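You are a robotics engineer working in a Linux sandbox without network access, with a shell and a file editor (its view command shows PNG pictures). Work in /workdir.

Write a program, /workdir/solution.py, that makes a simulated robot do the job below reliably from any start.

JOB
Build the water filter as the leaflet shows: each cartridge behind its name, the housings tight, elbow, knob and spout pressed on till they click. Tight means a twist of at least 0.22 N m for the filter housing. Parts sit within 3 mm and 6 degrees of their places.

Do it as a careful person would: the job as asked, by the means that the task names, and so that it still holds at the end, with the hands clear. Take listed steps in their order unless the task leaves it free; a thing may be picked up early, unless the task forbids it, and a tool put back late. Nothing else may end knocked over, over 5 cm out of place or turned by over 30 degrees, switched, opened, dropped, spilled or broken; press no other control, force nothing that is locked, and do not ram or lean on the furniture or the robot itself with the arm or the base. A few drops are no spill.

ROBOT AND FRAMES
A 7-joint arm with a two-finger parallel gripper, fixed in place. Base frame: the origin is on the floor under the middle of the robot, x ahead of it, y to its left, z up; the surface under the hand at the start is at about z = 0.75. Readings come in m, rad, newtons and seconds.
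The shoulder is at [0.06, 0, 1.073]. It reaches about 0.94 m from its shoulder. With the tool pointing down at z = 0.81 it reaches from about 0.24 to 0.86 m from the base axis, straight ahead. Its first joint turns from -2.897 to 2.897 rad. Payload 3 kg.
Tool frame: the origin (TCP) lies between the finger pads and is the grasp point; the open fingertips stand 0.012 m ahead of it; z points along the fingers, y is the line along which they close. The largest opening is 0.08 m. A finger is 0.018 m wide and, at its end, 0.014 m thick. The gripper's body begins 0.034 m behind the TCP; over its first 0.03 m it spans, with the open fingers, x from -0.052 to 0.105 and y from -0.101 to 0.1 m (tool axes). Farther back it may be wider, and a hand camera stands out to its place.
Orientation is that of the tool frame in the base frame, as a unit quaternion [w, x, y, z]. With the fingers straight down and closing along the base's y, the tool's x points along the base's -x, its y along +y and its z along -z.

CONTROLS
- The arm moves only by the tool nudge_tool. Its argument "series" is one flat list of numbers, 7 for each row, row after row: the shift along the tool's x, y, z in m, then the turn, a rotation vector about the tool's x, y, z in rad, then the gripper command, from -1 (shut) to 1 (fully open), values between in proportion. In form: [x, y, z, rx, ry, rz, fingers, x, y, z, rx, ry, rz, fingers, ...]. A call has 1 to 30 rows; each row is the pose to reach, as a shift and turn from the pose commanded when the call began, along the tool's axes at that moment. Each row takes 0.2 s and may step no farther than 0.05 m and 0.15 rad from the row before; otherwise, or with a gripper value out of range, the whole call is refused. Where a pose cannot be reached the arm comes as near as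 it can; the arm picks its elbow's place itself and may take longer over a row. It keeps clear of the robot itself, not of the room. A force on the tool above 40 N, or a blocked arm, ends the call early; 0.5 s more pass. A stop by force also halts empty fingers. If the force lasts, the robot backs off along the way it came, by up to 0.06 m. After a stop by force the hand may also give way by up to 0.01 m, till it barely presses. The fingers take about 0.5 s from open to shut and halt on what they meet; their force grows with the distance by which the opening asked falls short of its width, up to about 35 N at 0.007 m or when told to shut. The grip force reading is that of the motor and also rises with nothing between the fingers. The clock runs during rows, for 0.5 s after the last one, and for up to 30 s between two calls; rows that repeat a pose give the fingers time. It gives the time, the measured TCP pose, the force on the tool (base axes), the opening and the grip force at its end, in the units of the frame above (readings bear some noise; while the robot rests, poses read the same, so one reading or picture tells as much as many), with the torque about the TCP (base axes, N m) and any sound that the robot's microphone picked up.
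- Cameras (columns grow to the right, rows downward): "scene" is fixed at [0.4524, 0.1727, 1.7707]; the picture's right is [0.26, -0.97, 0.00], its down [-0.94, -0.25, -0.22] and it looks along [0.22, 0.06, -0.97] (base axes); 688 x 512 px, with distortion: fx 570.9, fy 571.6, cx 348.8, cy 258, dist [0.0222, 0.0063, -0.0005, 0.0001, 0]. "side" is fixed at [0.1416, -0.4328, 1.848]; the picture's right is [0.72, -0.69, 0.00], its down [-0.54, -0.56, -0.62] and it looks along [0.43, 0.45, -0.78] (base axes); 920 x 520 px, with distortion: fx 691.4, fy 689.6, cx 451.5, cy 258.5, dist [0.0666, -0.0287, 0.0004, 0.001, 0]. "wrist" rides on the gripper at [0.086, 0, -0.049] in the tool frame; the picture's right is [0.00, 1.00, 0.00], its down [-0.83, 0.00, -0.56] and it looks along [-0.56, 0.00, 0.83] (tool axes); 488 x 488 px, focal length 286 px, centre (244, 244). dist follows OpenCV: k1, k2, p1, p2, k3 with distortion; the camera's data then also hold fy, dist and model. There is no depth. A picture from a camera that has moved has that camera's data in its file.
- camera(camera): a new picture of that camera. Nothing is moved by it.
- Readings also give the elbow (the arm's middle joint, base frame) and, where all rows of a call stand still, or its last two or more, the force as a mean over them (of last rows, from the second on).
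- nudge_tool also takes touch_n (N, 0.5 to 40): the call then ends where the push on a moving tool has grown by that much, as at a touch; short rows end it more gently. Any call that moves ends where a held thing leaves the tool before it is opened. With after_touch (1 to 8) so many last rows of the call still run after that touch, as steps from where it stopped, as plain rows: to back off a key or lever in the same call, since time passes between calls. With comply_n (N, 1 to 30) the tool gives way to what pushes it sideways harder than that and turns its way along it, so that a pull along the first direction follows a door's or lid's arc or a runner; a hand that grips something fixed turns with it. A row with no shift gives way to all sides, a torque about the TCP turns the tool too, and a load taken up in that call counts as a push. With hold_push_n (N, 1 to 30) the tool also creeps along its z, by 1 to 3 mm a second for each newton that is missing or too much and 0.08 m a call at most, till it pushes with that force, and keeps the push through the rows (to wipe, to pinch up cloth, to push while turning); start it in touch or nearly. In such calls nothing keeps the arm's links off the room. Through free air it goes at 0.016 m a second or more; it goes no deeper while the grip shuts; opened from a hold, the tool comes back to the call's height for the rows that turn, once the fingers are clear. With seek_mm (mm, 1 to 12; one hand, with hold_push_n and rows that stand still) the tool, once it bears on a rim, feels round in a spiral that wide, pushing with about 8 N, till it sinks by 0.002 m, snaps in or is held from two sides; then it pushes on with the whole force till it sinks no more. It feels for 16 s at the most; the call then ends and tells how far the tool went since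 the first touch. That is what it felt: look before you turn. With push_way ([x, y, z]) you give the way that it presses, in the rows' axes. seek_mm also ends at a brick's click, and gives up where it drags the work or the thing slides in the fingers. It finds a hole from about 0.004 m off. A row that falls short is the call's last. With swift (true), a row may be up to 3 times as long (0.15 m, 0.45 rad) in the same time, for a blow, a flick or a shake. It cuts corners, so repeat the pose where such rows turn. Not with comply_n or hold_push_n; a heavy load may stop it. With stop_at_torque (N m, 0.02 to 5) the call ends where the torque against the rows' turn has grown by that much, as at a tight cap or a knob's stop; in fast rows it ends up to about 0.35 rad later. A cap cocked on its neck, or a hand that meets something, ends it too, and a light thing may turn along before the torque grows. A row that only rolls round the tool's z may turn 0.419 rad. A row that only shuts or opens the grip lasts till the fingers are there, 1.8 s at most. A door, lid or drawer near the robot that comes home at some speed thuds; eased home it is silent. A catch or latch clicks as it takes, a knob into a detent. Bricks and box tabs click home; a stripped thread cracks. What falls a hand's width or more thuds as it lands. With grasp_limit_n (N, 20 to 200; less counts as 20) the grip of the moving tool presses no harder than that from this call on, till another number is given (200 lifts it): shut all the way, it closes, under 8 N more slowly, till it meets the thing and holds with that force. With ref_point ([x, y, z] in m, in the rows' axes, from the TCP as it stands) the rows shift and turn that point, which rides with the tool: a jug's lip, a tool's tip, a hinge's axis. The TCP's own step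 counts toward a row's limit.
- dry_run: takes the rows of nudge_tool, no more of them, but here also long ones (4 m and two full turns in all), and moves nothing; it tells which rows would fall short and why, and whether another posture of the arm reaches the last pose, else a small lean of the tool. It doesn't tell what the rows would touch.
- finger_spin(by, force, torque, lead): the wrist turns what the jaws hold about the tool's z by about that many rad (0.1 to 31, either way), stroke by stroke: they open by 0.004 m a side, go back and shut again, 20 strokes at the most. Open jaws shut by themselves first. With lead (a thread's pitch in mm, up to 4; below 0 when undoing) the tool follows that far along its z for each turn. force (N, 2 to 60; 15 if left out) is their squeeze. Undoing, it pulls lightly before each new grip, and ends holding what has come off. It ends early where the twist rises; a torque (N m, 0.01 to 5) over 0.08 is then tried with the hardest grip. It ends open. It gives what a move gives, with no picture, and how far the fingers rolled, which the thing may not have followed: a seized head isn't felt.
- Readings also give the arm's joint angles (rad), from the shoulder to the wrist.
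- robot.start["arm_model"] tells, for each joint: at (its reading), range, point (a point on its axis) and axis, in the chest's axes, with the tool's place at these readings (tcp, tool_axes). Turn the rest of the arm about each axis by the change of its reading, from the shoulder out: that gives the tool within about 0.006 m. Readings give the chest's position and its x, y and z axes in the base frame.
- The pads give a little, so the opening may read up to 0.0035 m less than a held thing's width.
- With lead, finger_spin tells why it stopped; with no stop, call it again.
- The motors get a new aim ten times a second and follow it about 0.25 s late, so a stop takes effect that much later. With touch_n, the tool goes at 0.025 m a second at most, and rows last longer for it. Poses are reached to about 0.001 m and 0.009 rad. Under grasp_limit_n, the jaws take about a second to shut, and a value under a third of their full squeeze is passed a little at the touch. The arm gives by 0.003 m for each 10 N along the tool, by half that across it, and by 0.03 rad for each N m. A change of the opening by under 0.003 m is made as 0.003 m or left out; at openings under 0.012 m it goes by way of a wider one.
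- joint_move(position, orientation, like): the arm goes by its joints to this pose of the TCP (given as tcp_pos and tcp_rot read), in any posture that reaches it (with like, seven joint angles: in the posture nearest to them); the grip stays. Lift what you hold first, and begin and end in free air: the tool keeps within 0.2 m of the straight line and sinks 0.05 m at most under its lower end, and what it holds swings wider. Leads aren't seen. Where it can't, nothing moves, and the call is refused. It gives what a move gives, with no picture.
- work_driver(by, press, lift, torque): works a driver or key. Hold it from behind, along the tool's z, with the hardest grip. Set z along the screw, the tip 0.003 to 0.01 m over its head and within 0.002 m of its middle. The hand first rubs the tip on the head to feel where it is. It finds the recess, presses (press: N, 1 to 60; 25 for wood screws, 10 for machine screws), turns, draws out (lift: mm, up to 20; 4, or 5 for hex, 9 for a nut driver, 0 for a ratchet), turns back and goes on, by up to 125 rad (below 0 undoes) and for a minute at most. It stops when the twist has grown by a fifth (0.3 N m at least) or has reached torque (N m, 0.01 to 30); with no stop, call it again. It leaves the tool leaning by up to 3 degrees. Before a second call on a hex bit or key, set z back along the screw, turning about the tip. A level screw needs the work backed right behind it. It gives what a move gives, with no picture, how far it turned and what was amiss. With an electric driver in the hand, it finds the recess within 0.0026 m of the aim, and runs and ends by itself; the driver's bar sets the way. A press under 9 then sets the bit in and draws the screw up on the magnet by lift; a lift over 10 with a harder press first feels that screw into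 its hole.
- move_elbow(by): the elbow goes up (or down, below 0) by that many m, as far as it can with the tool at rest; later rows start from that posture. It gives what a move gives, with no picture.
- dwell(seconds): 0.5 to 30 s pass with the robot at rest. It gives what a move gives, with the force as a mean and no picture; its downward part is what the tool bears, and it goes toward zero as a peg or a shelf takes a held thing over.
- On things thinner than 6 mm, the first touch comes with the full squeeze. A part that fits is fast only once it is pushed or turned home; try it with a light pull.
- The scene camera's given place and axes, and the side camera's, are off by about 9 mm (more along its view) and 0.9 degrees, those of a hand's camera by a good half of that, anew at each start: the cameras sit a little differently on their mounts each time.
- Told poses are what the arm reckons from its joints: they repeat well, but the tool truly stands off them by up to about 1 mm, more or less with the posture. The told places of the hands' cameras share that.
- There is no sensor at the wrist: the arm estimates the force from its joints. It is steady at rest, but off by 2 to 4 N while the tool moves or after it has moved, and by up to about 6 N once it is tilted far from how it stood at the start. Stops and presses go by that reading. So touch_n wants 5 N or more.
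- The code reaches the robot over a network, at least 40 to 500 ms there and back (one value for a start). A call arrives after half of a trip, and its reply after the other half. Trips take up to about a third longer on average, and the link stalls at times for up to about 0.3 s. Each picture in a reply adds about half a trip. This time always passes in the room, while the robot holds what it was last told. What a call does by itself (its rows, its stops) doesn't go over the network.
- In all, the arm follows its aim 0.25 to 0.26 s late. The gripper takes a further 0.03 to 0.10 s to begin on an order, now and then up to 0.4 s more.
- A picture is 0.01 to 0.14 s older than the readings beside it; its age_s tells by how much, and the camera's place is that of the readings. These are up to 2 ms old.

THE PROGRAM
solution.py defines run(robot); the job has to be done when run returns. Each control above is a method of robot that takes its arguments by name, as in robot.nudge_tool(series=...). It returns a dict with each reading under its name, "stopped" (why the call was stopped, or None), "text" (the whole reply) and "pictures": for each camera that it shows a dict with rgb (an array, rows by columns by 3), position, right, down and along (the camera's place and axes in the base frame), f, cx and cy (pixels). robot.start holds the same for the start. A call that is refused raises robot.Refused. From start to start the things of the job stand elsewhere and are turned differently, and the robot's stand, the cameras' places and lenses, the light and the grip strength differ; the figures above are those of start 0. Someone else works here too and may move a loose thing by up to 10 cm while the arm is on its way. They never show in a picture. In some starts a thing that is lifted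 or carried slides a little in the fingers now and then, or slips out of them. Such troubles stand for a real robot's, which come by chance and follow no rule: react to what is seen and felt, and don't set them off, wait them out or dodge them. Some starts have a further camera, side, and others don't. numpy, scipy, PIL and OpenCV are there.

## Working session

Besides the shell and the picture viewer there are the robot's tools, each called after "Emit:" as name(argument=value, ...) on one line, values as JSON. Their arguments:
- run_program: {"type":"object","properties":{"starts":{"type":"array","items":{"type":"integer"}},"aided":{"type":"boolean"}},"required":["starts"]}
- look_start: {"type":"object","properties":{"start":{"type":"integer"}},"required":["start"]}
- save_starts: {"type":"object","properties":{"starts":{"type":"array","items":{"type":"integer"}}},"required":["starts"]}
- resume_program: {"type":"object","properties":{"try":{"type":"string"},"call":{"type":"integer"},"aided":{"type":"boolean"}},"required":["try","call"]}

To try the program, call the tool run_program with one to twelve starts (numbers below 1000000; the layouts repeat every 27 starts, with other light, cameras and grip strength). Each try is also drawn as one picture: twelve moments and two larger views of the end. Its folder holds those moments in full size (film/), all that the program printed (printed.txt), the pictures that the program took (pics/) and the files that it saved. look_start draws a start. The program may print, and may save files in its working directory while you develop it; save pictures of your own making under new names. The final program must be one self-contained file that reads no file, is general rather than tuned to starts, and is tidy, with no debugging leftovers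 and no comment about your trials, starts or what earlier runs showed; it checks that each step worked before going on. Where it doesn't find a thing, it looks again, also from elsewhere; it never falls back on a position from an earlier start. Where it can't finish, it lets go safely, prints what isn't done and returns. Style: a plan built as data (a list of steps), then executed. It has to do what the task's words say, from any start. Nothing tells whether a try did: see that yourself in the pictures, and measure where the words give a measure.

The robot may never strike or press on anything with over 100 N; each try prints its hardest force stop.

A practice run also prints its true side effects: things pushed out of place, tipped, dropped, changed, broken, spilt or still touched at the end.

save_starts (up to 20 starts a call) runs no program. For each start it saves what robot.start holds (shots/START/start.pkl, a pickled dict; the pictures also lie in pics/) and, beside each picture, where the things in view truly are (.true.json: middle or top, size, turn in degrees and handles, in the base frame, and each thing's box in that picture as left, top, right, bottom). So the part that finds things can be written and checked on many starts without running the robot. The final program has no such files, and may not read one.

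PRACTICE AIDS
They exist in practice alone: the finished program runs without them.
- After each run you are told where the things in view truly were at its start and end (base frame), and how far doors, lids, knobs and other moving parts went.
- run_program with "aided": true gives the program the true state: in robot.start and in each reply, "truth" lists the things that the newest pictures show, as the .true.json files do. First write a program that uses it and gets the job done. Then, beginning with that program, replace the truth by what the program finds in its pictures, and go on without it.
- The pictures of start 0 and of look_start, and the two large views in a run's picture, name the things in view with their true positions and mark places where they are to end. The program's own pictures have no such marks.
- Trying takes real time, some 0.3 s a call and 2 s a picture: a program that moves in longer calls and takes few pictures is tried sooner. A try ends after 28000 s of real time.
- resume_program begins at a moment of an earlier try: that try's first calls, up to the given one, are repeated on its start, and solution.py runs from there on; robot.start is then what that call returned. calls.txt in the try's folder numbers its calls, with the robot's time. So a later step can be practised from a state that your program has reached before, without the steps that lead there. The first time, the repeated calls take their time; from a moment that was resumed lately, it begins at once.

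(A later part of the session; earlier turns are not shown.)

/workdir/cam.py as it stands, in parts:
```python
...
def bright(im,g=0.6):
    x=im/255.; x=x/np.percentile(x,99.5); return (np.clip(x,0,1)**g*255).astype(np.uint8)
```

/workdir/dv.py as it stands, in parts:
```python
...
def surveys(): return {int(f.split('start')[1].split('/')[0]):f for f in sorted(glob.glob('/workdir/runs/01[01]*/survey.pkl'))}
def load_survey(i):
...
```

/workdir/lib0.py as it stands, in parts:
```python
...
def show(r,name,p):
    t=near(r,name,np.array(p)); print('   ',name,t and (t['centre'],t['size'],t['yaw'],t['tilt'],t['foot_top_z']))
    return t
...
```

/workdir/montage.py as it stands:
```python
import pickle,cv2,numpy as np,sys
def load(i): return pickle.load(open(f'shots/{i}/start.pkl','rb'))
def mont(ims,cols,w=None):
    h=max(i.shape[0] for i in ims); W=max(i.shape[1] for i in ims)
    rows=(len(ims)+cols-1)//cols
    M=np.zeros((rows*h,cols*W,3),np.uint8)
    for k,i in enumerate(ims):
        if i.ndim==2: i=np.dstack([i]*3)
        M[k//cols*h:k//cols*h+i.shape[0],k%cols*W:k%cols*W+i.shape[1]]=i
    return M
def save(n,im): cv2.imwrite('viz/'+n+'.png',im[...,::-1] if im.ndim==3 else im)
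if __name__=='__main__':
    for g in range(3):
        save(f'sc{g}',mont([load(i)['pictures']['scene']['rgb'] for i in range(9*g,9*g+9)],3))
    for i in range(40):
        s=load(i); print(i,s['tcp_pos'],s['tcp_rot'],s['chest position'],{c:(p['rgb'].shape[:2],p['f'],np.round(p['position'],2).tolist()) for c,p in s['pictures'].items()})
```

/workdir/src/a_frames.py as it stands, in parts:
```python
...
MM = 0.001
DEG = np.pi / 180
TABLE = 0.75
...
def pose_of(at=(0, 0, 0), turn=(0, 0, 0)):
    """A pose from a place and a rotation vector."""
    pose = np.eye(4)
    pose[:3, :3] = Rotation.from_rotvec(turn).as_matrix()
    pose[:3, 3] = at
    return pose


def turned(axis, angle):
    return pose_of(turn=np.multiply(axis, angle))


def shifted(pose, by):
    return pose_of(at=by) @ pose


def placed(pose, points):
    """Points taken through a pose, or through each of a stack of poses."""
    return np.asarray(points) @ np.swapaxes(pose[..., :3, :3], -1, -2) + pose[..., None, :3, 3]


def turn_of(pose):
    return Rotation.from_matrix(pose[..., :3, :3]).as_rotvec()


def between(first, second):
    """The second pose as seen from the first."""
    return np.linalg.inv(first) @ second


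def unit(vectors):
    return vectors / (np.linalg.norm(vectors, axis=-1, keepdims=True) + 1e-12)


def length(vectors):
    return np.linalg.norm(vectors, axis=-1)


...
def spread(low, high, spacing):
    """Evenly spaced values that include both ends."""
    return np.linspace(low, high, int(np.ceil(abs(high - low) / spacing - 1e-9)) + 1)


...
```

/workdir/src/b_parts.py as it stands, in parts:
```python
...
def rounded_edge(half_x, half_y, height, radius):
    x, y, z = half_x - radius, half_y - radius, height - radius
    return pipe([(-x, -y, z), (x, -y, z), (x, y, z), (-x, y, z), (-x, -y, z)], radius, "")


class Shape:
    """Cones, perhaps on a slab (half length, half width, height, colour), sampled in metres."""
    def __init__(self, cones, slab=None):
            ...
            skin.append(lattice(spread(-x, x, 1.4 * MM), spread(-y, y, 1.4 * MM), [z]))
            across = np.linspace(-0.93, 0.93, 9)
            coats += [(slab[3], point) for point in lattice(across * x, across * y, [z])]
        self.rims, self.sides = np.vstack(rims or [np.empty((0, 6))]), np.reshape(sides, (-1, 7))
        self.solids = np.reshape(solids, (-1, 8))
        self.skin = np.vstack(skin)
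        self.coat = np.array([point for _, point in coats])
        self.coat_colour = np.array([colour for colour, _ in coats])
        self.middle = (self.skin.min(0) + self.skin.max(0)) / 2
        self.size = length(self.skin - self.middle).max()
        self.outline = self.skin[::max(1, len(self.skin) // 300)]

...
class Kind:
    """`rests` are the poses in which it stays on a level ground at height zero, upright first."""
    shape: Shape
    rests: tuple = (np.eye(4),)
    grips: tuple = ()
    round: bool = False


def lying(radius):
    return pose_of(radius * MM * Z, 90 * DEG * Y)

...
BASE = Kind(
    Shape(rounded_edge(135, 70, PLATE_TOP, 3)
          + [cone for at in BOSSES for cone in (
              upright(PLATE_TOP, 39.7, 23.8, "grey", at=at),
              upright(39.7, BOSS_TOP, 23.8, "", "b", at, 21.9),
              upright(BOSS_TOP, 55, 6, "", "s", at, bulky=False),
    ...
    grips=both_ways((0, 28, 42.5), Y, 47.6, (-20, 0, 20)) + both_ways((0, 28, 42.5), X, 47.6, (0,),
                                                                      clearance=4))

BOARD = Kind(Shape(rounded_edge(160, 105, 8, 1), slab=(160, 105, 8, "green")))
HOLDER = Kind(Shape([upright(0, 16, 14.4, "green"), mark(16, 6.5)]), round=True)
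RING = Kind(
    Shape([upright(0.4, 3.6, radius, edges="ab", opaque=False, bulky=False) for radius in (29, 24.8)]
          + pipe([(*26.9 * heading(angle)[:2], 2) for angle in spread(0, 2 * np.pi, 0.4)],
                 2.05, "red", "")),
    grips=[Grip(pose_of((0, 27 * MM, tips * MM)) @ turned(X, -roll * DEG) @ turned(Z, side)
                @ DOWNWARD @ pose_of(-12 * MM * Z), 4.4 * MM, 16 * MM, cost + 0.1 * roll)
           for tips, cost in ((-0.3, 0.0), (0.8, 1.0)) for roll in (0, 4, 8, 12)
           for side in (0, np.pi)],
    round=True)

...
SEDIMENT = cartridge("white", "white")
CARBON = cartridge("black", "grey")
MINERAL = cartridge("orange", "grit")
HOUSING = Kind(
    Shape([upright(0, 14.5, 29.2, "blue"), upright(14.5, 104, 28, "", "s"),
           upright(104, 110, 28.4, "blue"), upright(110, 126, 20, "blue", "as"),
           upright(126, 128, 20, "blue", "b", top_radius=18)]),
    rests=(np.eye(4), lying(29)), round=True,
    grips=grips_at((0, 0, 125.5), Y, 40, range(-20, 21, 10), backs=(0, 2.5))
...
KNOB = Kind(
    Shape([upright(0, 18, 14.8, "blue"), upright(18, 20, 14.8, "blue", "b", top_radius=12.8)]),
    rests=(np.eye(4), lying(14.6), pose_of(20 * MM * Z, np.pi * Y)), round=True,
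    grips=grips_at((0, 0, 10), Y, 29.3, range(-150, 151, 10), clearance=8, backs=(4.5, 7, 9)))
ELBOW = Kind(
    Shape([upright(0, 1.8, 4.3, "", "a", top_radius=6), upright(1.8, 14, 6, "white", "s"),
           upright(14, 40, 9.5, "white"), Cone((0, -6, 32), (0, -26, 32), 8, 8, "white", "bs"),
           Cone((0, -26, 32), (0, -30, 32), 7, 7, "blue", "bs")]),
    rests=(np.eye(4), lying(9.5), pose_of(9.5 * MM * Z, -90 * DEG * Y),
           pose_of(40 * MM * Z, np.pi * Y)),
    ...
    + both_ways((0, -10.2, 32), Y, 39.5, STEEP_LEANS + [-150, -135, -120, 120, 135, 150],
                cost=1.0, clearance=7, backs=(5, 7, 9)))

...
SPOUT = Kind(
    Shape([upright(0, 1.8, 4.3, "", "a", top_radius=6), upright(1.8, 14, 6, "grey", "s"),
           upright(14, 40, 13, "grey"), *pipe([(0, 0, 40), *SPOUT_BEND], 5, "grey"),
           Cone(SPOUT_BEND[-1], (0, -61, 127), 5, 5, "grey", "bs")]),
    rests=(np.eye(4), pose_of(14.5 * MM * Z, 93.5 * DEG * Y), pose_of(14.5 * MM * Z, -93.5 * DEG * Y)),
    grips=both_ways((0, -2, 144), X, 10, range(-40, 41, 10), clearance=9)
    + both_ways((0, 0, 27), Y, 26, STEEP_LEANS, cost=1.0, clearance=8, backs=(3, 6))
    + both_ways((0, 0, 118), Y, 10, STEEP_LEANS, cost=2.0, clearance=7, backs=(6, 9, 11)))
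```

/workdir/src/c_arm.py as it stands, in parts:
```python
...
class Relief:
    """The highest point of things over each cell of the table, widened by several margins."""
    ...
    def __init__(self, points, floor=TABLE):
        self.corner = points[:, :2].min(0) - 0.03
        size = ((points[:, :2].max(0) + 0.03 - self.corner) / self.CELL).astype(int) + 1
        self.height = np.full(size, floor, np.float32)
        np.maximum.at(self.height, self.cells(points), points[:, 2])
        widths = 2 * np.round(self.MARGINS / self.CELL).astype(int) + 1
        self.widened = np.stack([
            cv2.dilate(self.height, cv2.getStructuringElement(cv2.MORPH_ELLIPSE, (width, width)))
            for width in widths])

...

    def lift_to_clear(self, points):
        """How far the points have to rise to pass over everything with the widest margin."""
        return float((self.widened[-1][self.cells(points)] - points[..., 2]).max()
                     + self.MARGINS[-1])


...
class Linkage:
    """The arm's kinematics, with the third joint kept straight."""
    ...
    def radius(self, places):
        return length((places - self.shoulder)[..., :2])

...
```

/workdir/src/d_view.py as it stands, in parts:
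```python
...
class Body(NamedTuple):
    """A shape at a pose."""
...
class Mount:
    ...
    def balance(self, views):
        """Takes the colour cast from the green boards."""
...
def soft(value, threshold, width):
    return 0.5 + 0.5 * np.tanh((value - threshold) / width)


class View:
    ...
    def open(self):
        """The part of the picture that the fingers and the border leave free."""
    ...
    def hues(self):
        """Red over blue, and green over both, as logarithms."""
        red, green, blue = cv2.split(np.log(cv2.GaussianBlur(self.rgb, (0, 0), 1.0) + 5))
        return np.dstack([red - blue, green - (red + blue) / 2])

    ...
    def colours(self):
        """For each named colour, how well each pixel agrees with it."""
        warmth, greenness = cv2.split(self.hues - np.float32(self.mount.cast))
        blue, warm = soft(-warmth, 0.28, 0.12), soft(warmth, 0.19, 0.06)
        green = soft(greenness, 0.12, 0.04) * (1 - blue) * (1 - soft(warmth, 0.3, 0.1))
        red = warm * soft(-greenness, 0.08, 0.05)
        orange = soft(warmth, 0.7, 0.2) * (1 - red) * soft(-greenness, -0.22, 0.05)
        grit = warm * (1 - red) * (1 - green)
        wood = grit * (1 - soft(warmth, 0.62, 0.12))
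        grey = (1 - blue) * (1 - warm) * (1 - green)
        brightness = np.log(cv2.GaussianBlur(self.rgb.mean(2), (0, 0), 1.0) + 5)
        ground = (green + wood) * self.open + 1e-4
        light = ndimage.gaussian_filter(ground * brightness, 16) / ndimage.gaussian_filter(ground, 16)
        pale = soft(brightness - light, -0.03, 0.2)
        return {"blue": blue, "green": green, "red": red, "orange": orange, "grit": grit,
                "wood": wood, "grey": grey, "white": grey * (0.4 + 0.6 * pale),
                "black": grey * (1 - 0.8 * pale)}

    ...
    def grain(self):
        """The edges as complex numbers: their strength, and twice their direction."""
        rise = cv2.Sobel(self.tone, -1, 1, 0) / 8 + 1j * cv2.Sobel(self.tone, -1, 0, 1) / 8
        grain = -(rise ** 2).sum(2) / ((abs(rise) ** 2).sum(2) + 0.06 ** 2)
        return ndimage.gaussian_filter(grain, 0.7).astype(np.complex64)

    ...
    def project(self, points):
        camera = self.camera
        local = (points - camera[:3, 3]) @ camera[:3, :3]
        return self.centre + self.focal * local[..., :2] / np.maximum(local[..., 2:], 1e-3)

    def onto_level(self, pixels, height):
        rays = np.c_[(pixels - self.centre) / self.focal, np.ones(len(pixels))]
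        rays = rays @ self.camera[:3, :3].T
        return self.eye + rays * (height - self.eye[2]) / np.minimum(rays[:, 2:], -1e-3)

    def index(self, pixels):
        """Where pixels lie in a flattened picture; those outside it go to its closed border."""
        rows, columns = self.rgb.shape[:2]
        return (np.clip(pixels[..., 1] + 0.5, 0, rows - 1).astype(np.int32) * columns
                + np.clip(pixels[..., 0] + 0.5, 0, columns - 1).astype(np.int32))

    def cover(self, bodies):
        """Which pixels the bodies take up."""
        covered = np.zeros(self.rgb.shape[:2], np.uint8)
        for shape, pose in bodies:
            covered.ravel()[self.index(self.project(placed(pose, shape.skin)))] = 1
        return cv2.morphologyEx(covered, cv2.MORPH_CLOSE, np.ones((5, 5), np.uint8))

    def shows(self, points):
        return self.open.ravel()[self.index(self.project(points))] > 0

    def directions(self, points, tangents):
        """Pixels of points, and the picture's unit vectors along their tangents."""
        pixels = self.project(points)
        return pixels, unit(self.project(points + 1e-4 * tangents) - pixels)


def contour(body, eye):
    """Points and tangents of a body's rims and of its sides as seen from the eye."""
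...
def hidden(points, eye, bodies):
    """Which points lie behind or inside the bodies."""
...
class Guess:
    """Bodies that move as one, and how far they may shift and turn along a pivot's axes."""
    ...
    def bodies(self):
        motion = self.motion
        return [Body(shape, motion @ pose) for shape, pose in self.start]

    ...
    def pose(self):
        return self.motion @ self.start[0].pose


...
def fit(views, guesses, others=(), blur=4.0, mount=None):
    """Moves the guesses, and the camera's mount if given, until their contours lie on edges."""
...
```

```bash
cd /workdir && python - <<'E'
import re
p='src/d_view.py'; s=open(p).read()
s=s.replace('''        blue, warm = soft(-warmth, 0.28, 0.12), soft(warmth, 0.19, 0.06)
        green = soft(greenness, 0.12, 0.04) * (1 - blue) * (1 - soft(warmth, 0.3, 0.1))
''','''        glare = soft(cv2.GaussianBlur(self.rgb[..., 0], (0, 0), 1.0), 243, 4)
        blue = soft(-warmth, 0.28, 0.12)
        warm = np.maximum(soft(warmth, 0.19, 0.06), glare * soft(self.hues[..., 0], 0.06, 0.03))
        green = soft(greenness, 0.12, 0.04) * (1 - blue) * (1 - soft(warmth, 0.3, 0.1)) * (1 - glare)
''')
open(p,'w').write(s)
E
cat > src/e_search.py <<'E'


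# ---------------------------------------------------------------------------------------------
# Searching pictures for a thing
# ---------------------------------------------------------------------------------------------

def some(points, most):
    return points[np.linspace(0, len(points) - 1, min(most, len(points))).astype(int)]


class Evidence:
    """What a view says for or against a thing, leaving out what known things explain."""

    def __init__(self, view, known=(), plate=()):
        self.view = view
        self.free = np.float32(view.open * (1 - view.cover(known))).ravel()
        on_plate = view.cover(plate).ravel()
        colours = {name: picture.ravel() for name, picture in view.colours.items()}
        self.ground = self.free * (colours["green"] + colours["wood"] + on_plate * colours["grey"])
        self.colours = {name: self.free * picture for name, picture in colours.items()}
        for name in ("grey", "white", "black"):
            self.colours[name] *= 1 - 0.45 * on_plate
        self.grain = self.free * view.grain.ravel()

    def pixels_of(self, colour):
        rows, columns = np.nonzero(self.colours[colour].reshape(self.view.open.shape) > 0.5)
        return np.c_[columns, rows]

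    def tally(self, body, offsets, most):
        """Agreement, points seen and points tried, for the body at each offset: of its colour,
        of the ground around it and of its edges."""
        view, (shape, pose) = self.view, body
        camera, eye = view.camera, view.eye - offsets.mean(0)
        moved = np.float32(offsets @ camera[:3, :3])[:, None]

        def pixels(points):
            local = moved + np.float32((points - camera[:3, 3]) @ camera[:3, :3])
            return view.index(np.float32(view.centre) + view.focal * local[..., :2] / local[..., 2:])

        def row(agreement, where):
            return agreement, self.free[where].sum(1), np.full(len(offsets), where.shape[1])

        coat, names = placed(pose, some(shape.coat, 3 * most)), some(shape.coat_colour, 3 * most)
        facing = some(np.flatnonzero(~hidden(coat + 2 * MM * unit(eye - coat), eye, [body])), most)
        inside, names = pixels(coat[facing]), names[facing]
        colour = sum((self.colours[name][inside[:, names == name]].sum(1) for name in set(names)),
                     np.zeros(len(offsets)))

        points, tangents = contour(body, eye)
        visible = some(np.flatnonzero(~hidden(points, eye, [body])), 2 * most)
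        points, tangents = points[visible], tangents[visible]
        along = view.directions(points + offsets.mean(0), tangents)[1] @ [1, 1j]
        edge = pixels(points)

        aside = (3 * MM + 0.04 * shape.size) * unit(np.cross(tangents, eye - points))
        around = np.vstack([points + aside, points - aside])
        around = pixels(some(around[~hidden(around + 0.2 * unit(around - eye), eye, [body])], most))
        ground = self.ground - self.colours["green"] if shape is BOARD.shape else self.ground
        return np.array([row(colour, inside), row(ground[around].sum(1), around),
                         row((self.grain[edge] * np.complex64(along.conj() ** 2)).real.sum(1), edge)])


def likeness(evidence, body, offsets=np.zeros((1, 3)), most=150):
    """How much the pictures look like the body at each offset, from about 0 to 1."""
    middles = placed(body.pose, body.shape.middle[None]) + some(offsets, 8)
    tallies = [each.tally(body, offsets, most) for each in evidence
               if abs(each.view.project(middles) - each.view.centre).max(1).min() < each.view.focal]
    if not tallies:
        return np.zeros(len(offsets))
    agreement, seen, tried = np.swapaxes(tallies, 0, 2)
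    colour, ground, edges = agreement.sum(1) / np.maximum(seen.sum(1), 0.6 * tried.mean(1) + 1e-6)
    return 0.5 * colour * (0.2 + 0.8 * ground) + 0.5 * edges * (0.3 + 0.7 * colour)


def candidates(evidence, kind, grounds, allowed, count):
    """The likeliest few poses of a kind of thing, at rest on one of the grounds.

    A ground is a height and a test of which places it spans; `allowed` tests places, too."""
    shape, found = kind.shape, []
    for number, rest in enumerate(kind.rests):
        top = np.argmax(placed(rest, shape.coat)[:, 2])
        anchor, middle = placed(rest, [shape.coat[top], shape.middle])
        cells = []
        for height, spans in grounds:
            for each in evidence:
                seen = each.view.onto_level(each.pixels_of(shape.coat_colour[top]), height + anchor[2])
                seen = np.unique(np.round(seen[:, :2] / kind.spacing), axis=0) * kind.spacing
                seen = np.c_[seen, np.full(len(seen), height)]
                cells.append(seen[spans(seen) & allowed(seen)])
        cells = np.unique(np.vstack(cells), axis=0)
        tiles = np.unique(cells[:, :2] // (0.08 + 2 * shape.size), axis=0, return_inverse=True)[1]
        axial = kind.round and abs(rest[2, 2]) > 0.9
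        step = min(2 * kind.spacing / shape.size, 20 * DEG)
        for yaw in [0.0] if axial else spread(0, 2 * np.pi, step)[1:]:
            stance = turned(Z, yaw) @ pose_of(anchor * [-1, -1, 0]) @ rest
            for tile in np.unique(tiles):
                places = cells[tiles.ravel() == tile]
                scores = likeness(evidence, Body(shape, stance), places, 40)
                found += [(scores[k], shifted(stance, places[k]))
                          for k in peaks(scores, places, 0.3 * shape.size, 4 if axial else 1)]
    found.sort(key=lambda entry: -entry[0])
    poses = np.array([pose for _, pose in found]).reshape(-1, 4, 4)
    marks = placed(poses, shape.middle + shape.size * np.array([Z, -Z, Y * (not kind.round)]))
    return poses[peaks(-np.arange(len(poses)), marks.reshape(len(poses), 9), 0.5 * shape.size, count)]


def peaks(scores, places, apart, count):
    """Indices of the highest scores whose places lie apart."""
    chosen, left = [], np.argsort(-scores)
    while len(left) and len(chosen) < count:
        chosen.append(left[0])
        left = left[length(places[left] - places[left[0]]) > apart]
    return chosen
E
python - <<'E'
p='/workdir/src/b_parts.py'; s=open(p).read()
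s=s.replace('''    round: bool = False

''','''    round: bool = False
    spacing: float = 3.5 * MM
    play: tuple = (1 * MM, 0.4 * DEG)

''',1)
s=s.replace('''clearance=4))

BOARD = Kind(Shape(rounded_edge(160, 105, 8, 1), slab=(160, 105, 8, "green")))''','''clearance=4),
    spacing=8 * MM)

BOARD = Kind(Shape(rounded_edge(160, 105, 8, 1), slab=(160, 105, 8, "green")), spacing=12 * MM)''')
s=s.replace('''           for side in (0, np.pi)],
    round=True)''','''           for side in (0, np.pi)],
    rests=(np.eye(4), pose_of(8 * MM * Z)), round=True, spacing=2 * MM, play=(3 * MM, 3 * DEG))''')
s=s.replace('''backs=(5, 7, 9)))''','''backs=(5, 7, 9)),
    spacing=3 * MM, play=(2 * MM, 4 * DEG))''')
s=s.replace('''backs=(6, 9, 11)))''','''backs=(6, 9, 11)),
    play=(4 * MM, 4 * DEG))''')
open(p,'w').write(s)
E
cat > t5.py <<'E'
from dv import *
cal=pickle.load(open('cal.pkl','rb'))
def guess_for(kind,pose,slack=10*MM):
    piv=pose_of(placed(pose,kind.shape.middle[None])[0])
    ax=kind.round and abs(pose[2,2])>0.9
    return Guess([Body(kind.shape,pose)],piv,[slack,slack,kind.play[0],kind.play[1],kind.play[1],1e-4 if ax else 0.2])
def over(body,m=0):
    return lambda P:(abs(placed(np.linalg.inv(body.pose),P)[:,:2])<body.shape.slab[:2]+m).all(1)
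names={'base':BASE,'housing':HOUSING,'mineral':MINERAL,'carbon':CARBON,'sediment':SEDIMENT,'ring':RING,'knob':KNOB,'elbow':ELBOW,'spout':SPOUT,'board':BOARD}
for i in map(int,sys.argv[1:]):
    d,mount,views,T=load_survey(i); arc=views[:5]; mount.balance(views)
    L=Linkage(d['start']); known=[]; slabs=[]; out=[]
    allowed=lambda P:(L.radius(P)<0.95)&(L.radius(P)>0.25)
    for nm in 'board board base housing housing housing mineral ring ring ring carbon sediment knob elbow spout'.split():
        kind=names[nm]; t0=time.time()
        if nm=='housing': mount.offset=cal[i][0]
        ev=[Evidence(v,known) for v in arc]
        if kind in (BOARD,BASE): grounds=[(TABLE,lambda P:np.ones(len(P),bool))]
        else: grounds=[(TABLE,lambda P:~(over(slabs[0])(P)|over(slabs[1])(P))),(TABLE+.008,lambda P:over(slabs[0],.03)(P)|over(slabs[1],.03)(P))]
        C=candidates(ev,kind,grounds,allowed,6); t1=time.time()
        R=[]
        for c in C:
            g=guess_for(kind,c); fit(arc,[g],known,blur=6 if kind.spacing>5*MM else 3)
            R.append((likeness(ev,g.bodies[0])[0],g.support,g))
        R.sort(key=lambda r:-r[0]); g=R[0][2]; m=placed(g.pose,kind.shape.middle[None])[0]
        e=min([length(m-t['centre']) for t in T if nm in t['name']]+[9])
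        far=[r for r in R if length(placed(r[2].pose,kind.shape.middle[None])[0]-m)>0.004 or (not kind.round and length(turn_of(between(r[2].pose,g.pose)))>.2)]
        out.append(f"{nm[:4]} {R[0][0]:.2f}/{R[0][1]:.2f} ({far[0][0] if far else 0:.2f}) {e*1000:.1f} {t1-t0:.0f}s")
        (slabs if kind is BOARD else known).append(g.bodies[0])
        if kind is BOARD: known=list(slabs) if len(slabs)==1 else []
    print(i,' | '.join(out),flush=True)
E
time python t5.py 14 0
```

```text
14 boar 0.65/0.73 (0.46) 7.7 3s | boar 0.46/0.49 (0.46) 11.7 2s | base 0.76/0.68 (0.43) 7.7 9s | hous 0.78/0.72 (0.76) 0.6 8s | hous 0.76/0.72 (0.74) 1.2 7s | hous 0.74/0.71 (0.26) 0.7 6s | mine 0.79/0.82 (0.40) 1.7 1s | ring 0.78/0.81 (0.78) 1.0 0s | ring 0.78/0.80 (0.76) 1.4 0s | ring 0.76/0.77 (0.17) 0.8 0s | carb 0.62/0.83 (0.34) 1.3 7s | sedi 0.64/0.70 (0.51) 1.2 13s | knob 0.83/0.86 (0.52) 1.2 2s | elbo 0.57/0.79 (0.55) 1.2 40s | spou 0.51/0.60 (0.41) 3.5 75s
0 boar 0.61/0.75 (0.61) 3.4 2s | boar 0.53/0.64 (0.53) 5.7 2s | base 0.63/0.50 (0.47) 5.2 9s | hous 0.79/0.69 (0.76) 0.5 9s | hous 0.76/0.70 (0.76) 0.7 8s | hous 0.76/0.73 (0.27) 1.7 7s | mine 0.76/0.77 (0.49) 1.9 2s | ring 0.77/0.72 (0.75) 1.0 0s | ring 0.75/0.72 (0.75) 0.9 0s | ring 0.75/0.73 (0.20) 1.3 0s | carb 0.64/0.78 (0.31) 0.8 7s | sedi 0.62/0.67 (0.34) 0.8 14s | knob 0.75/0.81 (0.51) 1.6 2s | elbo 0.61/0.73 (0.43) 1.4 40s | spou 0.45/0.69 (0.36) 1.4 61s
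real	5m50.829s
user	5m50.557s
sys	0m0.400s
```

```bash
cd /workdir && cat > src/e_search.py <<'E'


# ---------------------------------------------------------------------------------------------
# Searching pictures for a thing
# ---------------------------------------------------------------------------------------------

def some(points, most):
    return points[np.linspace(0, len(points) - 1, min(most, len(points))).astype(int)]


def peaks(scores, places, apart, count):
    """Indices of the highest scores whose places lie apart."""
    chosen, left = [], np.argsort(-scores)
    while len(left) and len(chosen) < count:
        chosen.append(left[0])
        left = left[length(places[left] - places[left[0]]) > apart]
    return chosen


class Evidence:
    """What a view says for or against a thing, leaving out what known things explain."""

    def __init__(self, view, known=(), plate=()):
        self.view = view
        self.free = np.float32(view.open * (1 - view.cover(known))).ravel()
        self.on_plate = view.cover(plate).ravel()
        self.grain = self.free * view.grain.ravel()
        self.maps = {}

    def colour(self, name):
        """Agreement with a colour, or with "ground", for each pixel."""
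        if name not in self.maps:
            colours = {key: picture.ravel() for key, picture in self.view.colours.items()}
            colours["ground"] = colours["green"] + colours["wood"] + self.on_plate * colours["grey"]
            doubtful = self.on_plate * (name in ("grey", "white", "black"))
            self.maps[name] = np.float32(self.free * colours[name] * (1 - 0.45 * doubtful))
        return self.maps[name]

    def pixels_of(self, name):
        rows, columns = np.nonzero(self.colour(name).reshape(self.view.open.shape) > 0.5)
        return np.c_[columns, rows]

    def tally(self, points, names, offsets=np.zeros((1, 3))):
        """For coloured points at each offset: their agreement, and how many of them show."""
        view, camera = self.view, self.view.camera
        local = (np.float32(offsets @ camera[:3, :3])[:, None]
                 + np.float32((points - camera[:3, 3]) @ camera[:3, :3]))
        where = view.index(np.float32(view.centre) + view.focal * local[..., :2] / local[..., 2:])
        agreement = sum((self.colour(name)[where[:, names == name]].sum(1) for name in set(names)),
                        np.zeros(len(offsets)))
        return agreement, self.free[where].sum(1), np.full(len(offsets), len(points))

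    def close_tally(self, body):
        """Tallies of a body's colours, of the ground around it and of its edges."""
        view, eye, (shape, pose) = self.view, self.view.eye, body
        coat, names = placed(pose, some(shape.coat, 300)), some(shape.coat_colour, 300)
        facing = ~hidden(coat + 2 * MM * unit(eye - coat), eye, [body])
        points, tangents = contour(body, eye)
        visible = ~hidden(points, eye, [body])
        points, tangents = points[visible], tangents[visible]
        aside = (3 * MM + 0.03 * shape.size) * unit(np.cross(tangents, eye - points))
        around = np.vstack([points + aside, points - aside])
        around = around[~hidden(around + 0.2 * unit(around - eye), eye, [body])]
        pixels, along = view.directions(points, tangents)
        edge = view.index(pixels)
        agreement = (self.grain[edge] * (along @ [1, -1j]) ** 2).real.sum()
        return (self.tally(coat[facing], names[facing]),
                self.tally(around, np.full(len(around), shape.ground)),
                ([agreement], [self.free[edge].sum()], [len(edge)]))


def share(tallies):
    """The agreement over several views; a thing that hardly shows in any gets little."""
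    agreement, seen, tried = np.swapaxes(tallies, 0, 1)
    return agreement.sum(0) / np.maximum(seen.sum(0), 0.6 * tried.mean(0) + 1e-6)


def likeness(evidence, body):
    """How much the pictures look like the body, from about 0 to 1."""
    outline = placed(body.pose, some(body.shape.outline, 30))
    tallies = [each.close_tally(body) for each in evidence if each.view.shows(outline).any()]
    if not tallies:
        return 0.0
    colour, ground, edges = (share(part)[0] for part in zip(*tallies))
    return 0.5 * colour * (0.2 + 0.8 * ground) + 0.5 * edges * (0.3 + 0.7 * colour)


def candidates(evidence, kind, grounds, count):
    """The likeliest poses of a kind of thing. A ground is a height and a test of places."""
    shape, scores, poses = kind.shape, [], []
    for rest in kind.rests:
        coat = placed(rest, shape.coat)
        top = np.argmax(coat[:, 2] - 0.01 * length(coat - coat.mean(0)))
        rest = shifted(rest, coat[top] * [-1, -1, 0])
        places = [np.empty((0, 3))]
        for height, spans in grounds:
            seen = np.vstack([each.view.onto_level(each.pixels_of(shape.coat_colour[top]),
                                                   height + coat[top, 2]) for each in evidence])
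            cells = np.unique(np.round(seen[:, :2] / kind.spacing) @ [1, 1j]) * kind.spacing
            seen = np.c_[cells.real, cells.imag, np.full(len(cells), height)]
            places.append(seen[spans(seen)])
        places = np.vstack(places)
        inside, names = placed(rest, some(shape.coat, 24)), some(shape.coat_colour, 24)
        around = some(Relief(placed(rest, shape.skin), -1).fringe(2 + (shape.size > 0.1)), 16)
        step = min(2 * kind.spacing / shape.size, 20 * DEG)
        for yaw in [0.0] if kind.spins_freely(rest) else spread(0, 2 * np.pi, step)[1:]:
            turn = turned(Z, yaw)
            colour = share([each.tally(placed(turn, inside), names, places) for each in evidence])
            likely = np.argsort(-colour)[:max(300, len(places) // 4)]
            ground = share([each.tally(placed(turn, around), np.full(len(around), shape.ground),
                                       places[likely]) for each in evidence])
            score = colour[likely] * (0.2 + 0.8 * ground)
            for best in peaks(score, places[likely], 2 * kind.spacing, 20 if yaw == 0 else 3):
                scores.append(score[best])
                poses.append(shifted(turn @ rest, places[likely[best]]))
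    if not poses:
        return []
    poses = np.array(poses)[np.argsort(scores)[:-61:-1]]
    scores = np.array([likeness(evidence, Body(shape, pose)) for pose in poses])
    marks = placed(poses, shape.middle + shape.size * np.array([Z, -Z, Y * (not kind.round)]))
    return poses[peaks(scores, marks.reshape(-1, 9), 0.3 * shape.size, count)]
E
python - <<'E'
p='/workdir/src/b_parts.py'; s=open(p).read()
s=s.replace('''    play: tuple = (1 * MM, 0.4 * DEG)
''','''    play: tuple = (1 * MM, 0.4 * DEG)

    def spins_freely(self, pose):
        """Whether turning it about the vertical changes nothing."""
        return self.round and abs(pose[2, 2]) > 0.9
''',1)
s=s.replace('''        self.middle = (''','''        self.ground = "wood" if slab is not None and slab[3] == "green" else "ground"
        self.middle = (''',1)
open(p,'w').write(s)
p='/workdir/src/c_arm.py'; s=open(p).read()
s=s.replace('''    def lift_to_clear(''','''    def fringe(self, layer):
        """Points just outside the things, at their height."""
        cells = np.argwhere((self.widened[layer] > self.floor) & (self.widened[layer - 1] == self.floor))
        return np.c_[self.corner + (cells + 0.5) * self.CELL, self.widened[layer][tuple(cells.T)]]

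    def lift_to_clear(''',1)
s=s.replace('''        self.corner = points[:, :2].min(0) - 0.03
''','''        self.floor, self.corner = floor, points[:, :2].min(0) - 0.03
''',1)
open(p,'w').write(s)
p='/workdir/t5.py'; s=open(p).read()
s=s.replace("C=candidates(ev,kind,grounds,allowed,6)","C=candidates(ev,kind,[(h,lambda P,f=f:f(P)&allowed(P)) for h,f in grounds],6)")
s=s.replace("likeness(ev,g.bodies[0])[0]","likeness(ev,g.bodies[0])")
s=s.replace("({far[0][0] if far else 0:.2f})","({far[0][0] if far else 0:.2f}@{length(placed(far[0][2].pose,kind.shape.middle[None])[0]-m)*1000 if far else 0:.0f})")
s=s.replace("        out.append(","        if nm not in ('housing','ring','board','mineral') or e>.015 or (e>.003 and nm!='board'): out.append(")
open(p,'w').write(s)
E
export OMP_NUM_THREADS=1; time (python t5.py 14 0 2 3 4 5 7 > o1.txt & python t5.py 10 12 13 16 20 22 25 > o2.txt; wait); cat o1.txt o2.txt
```

```text
14 boar 0.55/0.69 (0.48@8) 17.1 1s | base 0.78/0.68 (0.48@8) 7.7 2s | carb 0.62/0.83 (0.26@180) 1.3 1s | sedi 0.66/0.69 (0.52@402) 1.3 3s | knob 0.83/0.86 (0.50@6) 1.1 0s | elbo 0.58/0.79 (0.37@293) 1.3 7s | spou 0.52/0.60 (0.45@400) 3.2 15s
0 base 0.65/0.51 (0.52@6) 5.3 2s | mine 0.48/0.52 (0.43@238) 36.7 1s | carb 0.64/0.77 (0.29@34) 0.8 1s | sedi 0.63/0.67 (0.33@36) 0.8 3s | knob 0.75/0.82 (0.46@5) 1.6 1s | elbo 0.62/0.73 (0.43@16) 1.4 7s | spou 0.42/0.69 (0.33@173) 1.4 12s
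2 base 0.77/0.67 (0.50@4) 15.3 2s | carb 0.58/0.80 (0.23@591) 1.8 1s | sedi 0.27/0.32 (0.25@12) 535.3 2s | knob 0.83/0.82 (0.56@6) 1.7 0s | elbo 0.65/0.77 (0.46@20) 1.5 6s | spou 0.42/0.66 (0.39@92) 342.7 13s
3 base 0.73/0.59 (0.51@1) 12.9 3s | carb 0.70/0.76 (0.66@178) 1.0 1s | sedi 0.72/0.60 (0.46@421) 2.0 3s | knob 0.79/0.86 (0.48@5) 0.9 0s | elbo 0.65/0.76 (0.44@20) 0.8 9s | spou 0.37/0.55 (0.33@47) 285.2 18s
4 base 0.72/0.49 (0.49@1) 10.6 2s | carb 0.42/0.35 (0.21@277) 429.5 1s | sedi 0.26/0.36 (0.24@372) 374.6 2s | knob 0.83/0.76 (0.54@4) 2.0 0s | elbo 0.60/0.71 (0.39@16) 0.7 7s | spou 0.40/0.37 (0.35@674) 403.9 15s
5 base 0.77/0.59 (0.53@0) 9.2 2s | carb 0.55/0.62 (0.25@38) 0.5 1s | sedi 0.33/0.33 (0.26@15) 513.2 2s | knob 0.85/0.76 (0.65@5) 1.7 0s | elbo 0.66/0.76 (0.39@10) 1.5 6s | spou 0.48/0.68 (0.29@71) 302.2 9s
7 base 0.57/0.49 (0.42@6) 12.4 2s | carb 0.52/0.71 (0.39@445) 1.3 1s | sedi 0.60/0.57 (0.46@444) 1.0 3s | knob 0.65/0.66 (0.46@5) 0.9 0s | elbo 0.56/0.72 (0.51@303) 1.1 7s | spou 0.43/0.66 (0.34@292) 3.2 14s
10 base 0.72/0.60 (0.50@88) 12.7 2s | carb 0.64/0.79 (0.24@980) 0.9 1s | sedi 0.72/0.67 (0.35@43) 1.6 3s | knob 0.74/0.77 (0.53@5) 1.3 1s | elbo 0.65/0.79 (0.46@17) 0.4 10s | spou 0.44/0.62 (0.43@221) 269.1 17s
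12 base 0.75/0.57 (0.50@2) 8.8 2s | carb 0.47/0.72 (0.27@374) 0.6 1s | sedi 0.60/0.51 (0.28@576) 1.4 3s | knob 0.84/0.78 (0.53@5) 1.1 0s | elbo 0.63/0.73 (0.38@4) 0.6 9s | spou 0.54/0.63 (0.30@187) 1.8 16s
13 base 0.72/0.54 (0.49@4) 6.1 2s | carb 0.63/0.62 (0.29@42) 2.1 1s | sedi 0.63/0.60 (0.55@421) 2.0 3s | knob 0.78/0.76 (0.53@4) 1.4 0s | elbo 0.64/0.67 (0.50@347) 3.0 9s | spou 0.59/0.62 (0.31@297) 2.3 15s
16 base 0.70/0.54 (0.45@5) 14.2 2s | carb 0.73/0.82 (0.29@972) 1.6 1s | sedi 0.76/0.70 (0.48@370) 1.6 4s | knob 0.77/0.82 (0.51@5) 1.3 0s | elbo 0.69/0.77 (0.38@337) 0.7 11s | spou 0.62/0.71 (0.35@398) 1.5 18s
20 base 0.67/0.51 (0.48@0) 2.8 2s | carb 0.63/0.78 (0.27@34) 1.2 1s | sedi 0.37/0.42 (0.30@164) 394.4 2s | knob 0.81/0.86 (0.49@6) 1.6 1s | elbo 0.59/0.79 (0.47@19) 1.9 6s | spou 0.24/0.27 (0.24@537) 293.4 13s
22 base 0.70/0.46 (0.51@2) 15.1 2s | carb 0.54/0.79 (0.30@360) 1.6 1s | sedi 0.55/0.59 (0.25@431) 1.6 3s | knob 0.84/0.83 (0.54@5) 1.6 0s | elbo 0.66/0.77 (0.44@5) 1.3 8s | spou 0.40/0.45 (0.36@38) 317.7 16s
25 base 0.77/0.66 (0.45@9) 17.5 2s | carb 0.47/0.81 (0.26@949) 1.9 1s | sedi 0.29/0.27 (0.28@382) 195.5 2s | knob 0.82/0.83 (0.55@5) 1.9 0s | elbo 0.69/0.80 (0.39@7) 1.1 7s | spou 0.32/0.51 (0.32@398) 247.2 13s
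real	5m10.442s
user	9m50.976s
sys	0m0.754s
```

```bash
cd /workdir && cat > t6.py <<'E'
from dv import *
ims=[]
for i in map(int,sys.argv[1:]):
    d,mount,views,T=load_survey(i); mount.balance(views)
    vs=[views[k] for k in (0,1,3,4)]
    ims+=[cv2.resize(np.uint8(bright(v.rgb,0.8)),None,fx=.75,fy=.75) for v in vs]
    for v in vs:
        c=v.colours
        im=sum(c[k][...,None]*np.array(col) for k,col in dict(blue=(0,0,255),green=(0,120,0),red=(255,0,0),wood=(90,60,0),grey=(255,255,255)).items())*v.open[...,None]
        ims.append(cv2.resize(np.uint8(np.clip(im,0,255)),None,fx=.75,fy=.75))
save('m',mont(ims,4))
E
python t6.py 4 20
```

```text
(no output)
```

View /workdir/viz/m.png

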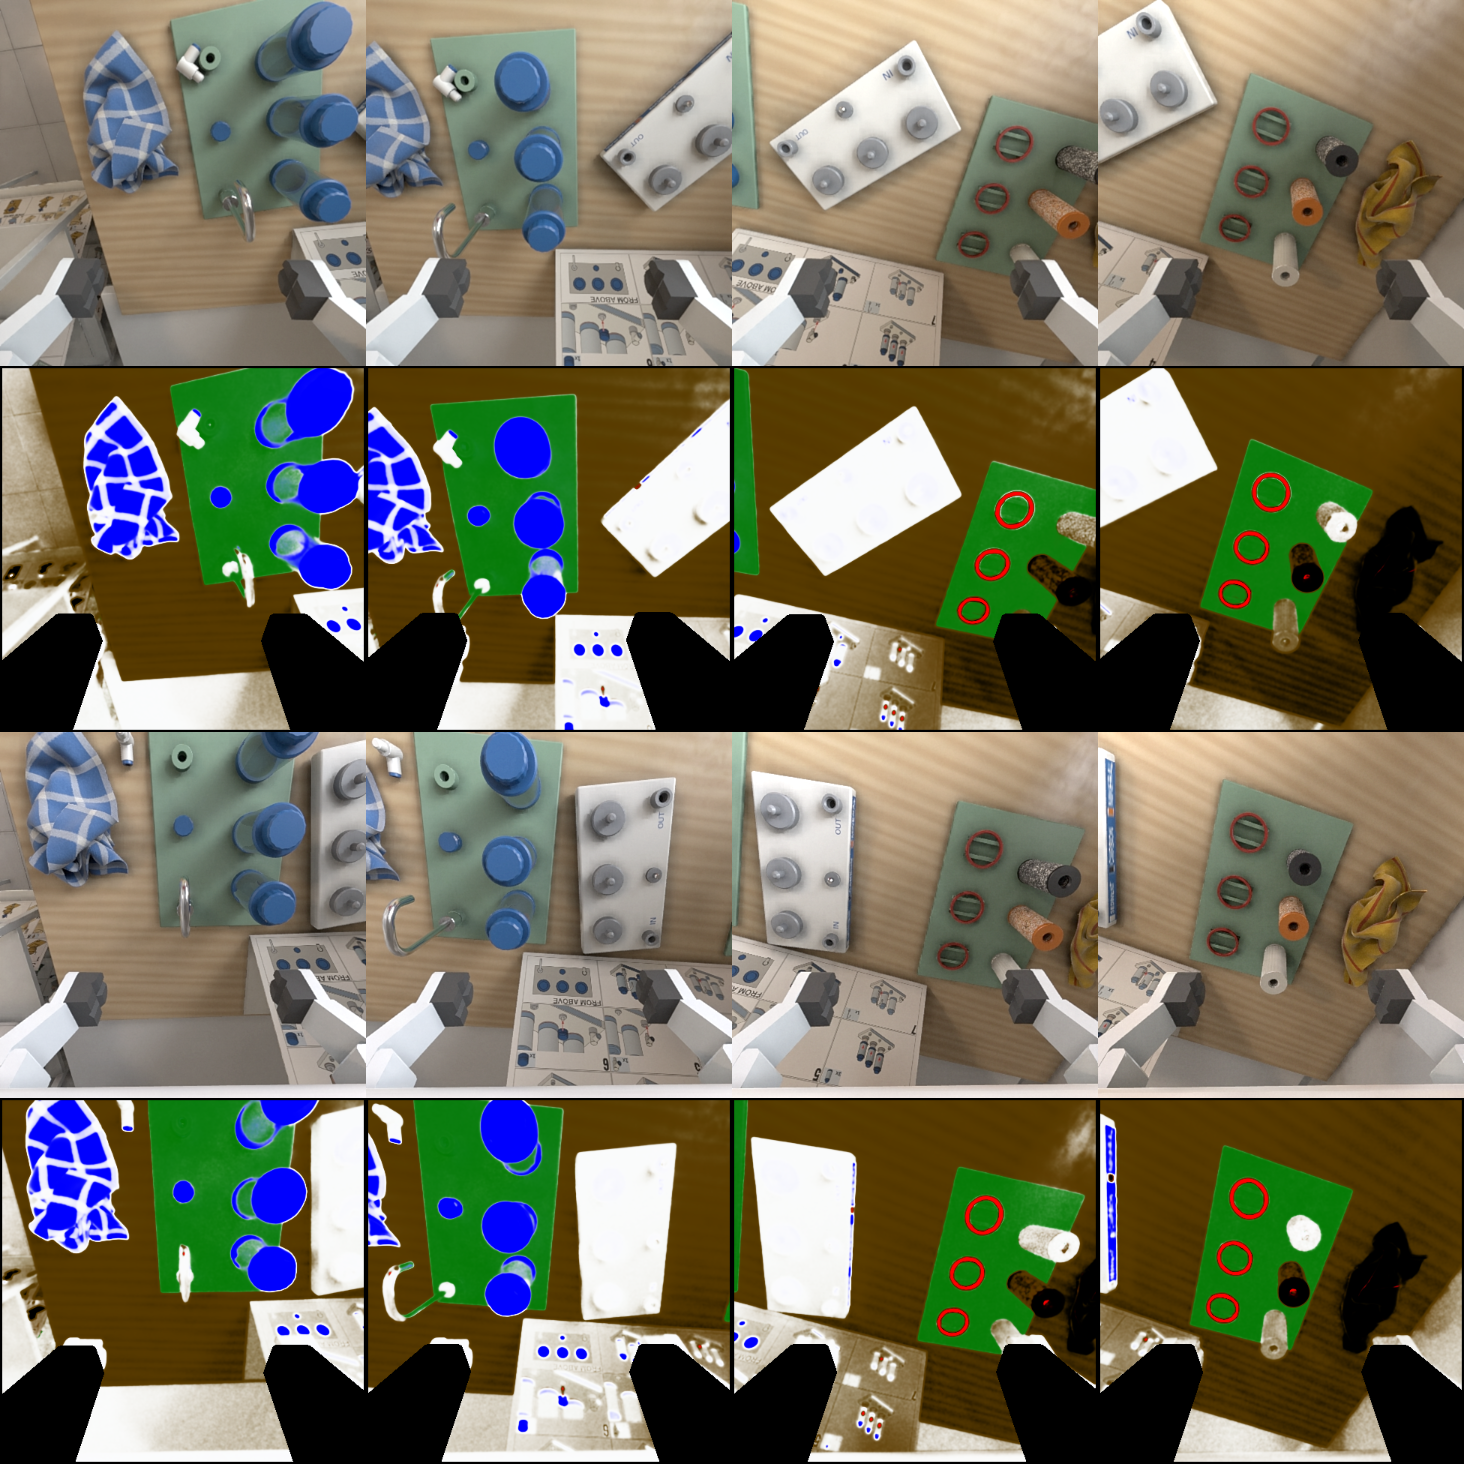

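```bash
cd /workdir && cat > t7.py <<'E'
from dv import *
for i in surveys():
    d,mount,views,T=load_survey(i); mount.balance(views); o=[]
    for v in views[:5]:
        h=v.hues-mount.cast; c=v.colours; op=v.open>0
        g=h[(c['green']>.8)&op]; w=h[(c['wood']>.8)&op]
        o.append('g%.2f..%.2f w%.2f..%.2f..%.2f/%.2f'%(*np.percentile(g[:,0],[10,90]),*np.percentile(w[:,0],[10,50,90]),np.median(w[:,1])))
    print(i,mount.cast,' | '.join(o[::2]))
E
python t7.py
```

```text
0 [0.074 0.016] g-0.09..0.01 w0.32..0.41..0.50/0.06 | g-0.09..0.05 w0.31..0.38..0.47/0.06 | g-0.01..0.08 w0.31..0.39..0.50/0.06
5 [-0.058 -0.04 ] g-0.05..0.02 w0.31..0.40..0.47/0.06 | g-0.07..0.03 w0.30..0.37..0.44/0.06 | g-0.01..0.10 w0.32..0.40..0.47/0.06
10 [0.108 0.005] g-0.05..0.01 w0.35..0.44..0.50/0.06 | g-0.04..0.04 w0.41..0.46..0.50/0.06 | g0.01..0.06 w0.42..0.47..0.52/0.07
12 [ 0.027 -0.002] g-0.04..0.03 w0.41..0.45..0.50/0.07 | g-0.03..0.04 w0.33..0.43..0.48/0.07 | g-0.01..0.05 w0.33..0.43..0.51/0.06
13 [ 0.035 -0.023] g-0.11..-0.02 w0.30..0.38..0.46/0.06 | g-0.12..0.07 w0.32..0.37..0.46/0.06 | g0.01..0.09 w0.37..0.44..0.52/0.06
14 [-0.067 -0.049] g-0.03..0.03 w0.35..0.45..0.49/0.06 | g-0.03..0.04 w0.32..0.41..0.47/0.07 | g-0.01..0.06 w0.30..0.41..0.50/0.07
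16 [-0.01  -0.041] g-0.07..0.02 w0.31..0.39..0.48/0.07 | g-0.05..0.04 w0.34..0.39..0.44/0.06 | g-0.02..0.06 w0.36..0.42..0.49/0.07
2 [ 0.025 -0.042] g-0.06..0.01 w0.36..0.43..0.48/0.06 | g-0.07..0.11 w0.34..0.41..0.48/0.06 | g0.00..0.12 w0.39..0.45..0.52/0.07
20 [-0.01  -0.027] g-0.06..0.02 w0.36..0.44..0.49/0.06 | g-0.07..0.10 w0.32..0.41..0.50/0.06 | g0.05..0.13 w0.40..0.47..0.52/0.07
22 [-0.088 -0.038] g-0.03..0.04 w0.38..0.46..0.50/0.06 | g-0.03..0.04 w0.33..0.43..0.48/0.06 | g-0.01..0.06 w0.30..0.43..0.50/0.06
25 [ 0.019 -0.022] g-0.07..0.01 w0.34..0.42..0.47/0.06 | g-0.07..0.06 w0.33..0.40..0.46/0.06 | g0.01..0.09 w0.32..0.43..0.50/0.06
3 [ 0.053 -0.031] g-0.07..0.01 w0.35..0.42..0.49/0.07 | g-0.06..0.04 w0.36..0.42..0.47/0.07 | g0.00..0.07 w0.39..0.45..0.51/0.07
4 [ 0.031 -0.014] g-0.08..0.04 w0.31..0.44..0.49/0.06 | g-0.10..0.11 w0.29..0.37..0.47/0.07 | g0.01..0.15 w0.30..0.40..0.50/0.06
7 [ 0.036 -0.04 ] g-0.05..0.00 w0.38..0.44..0.50/0.06 | g-0.04..0.07 w0.38..0.43..0.48/0.06 | g0.00..0.09 w0.38..0.45..0.52/0.06
```

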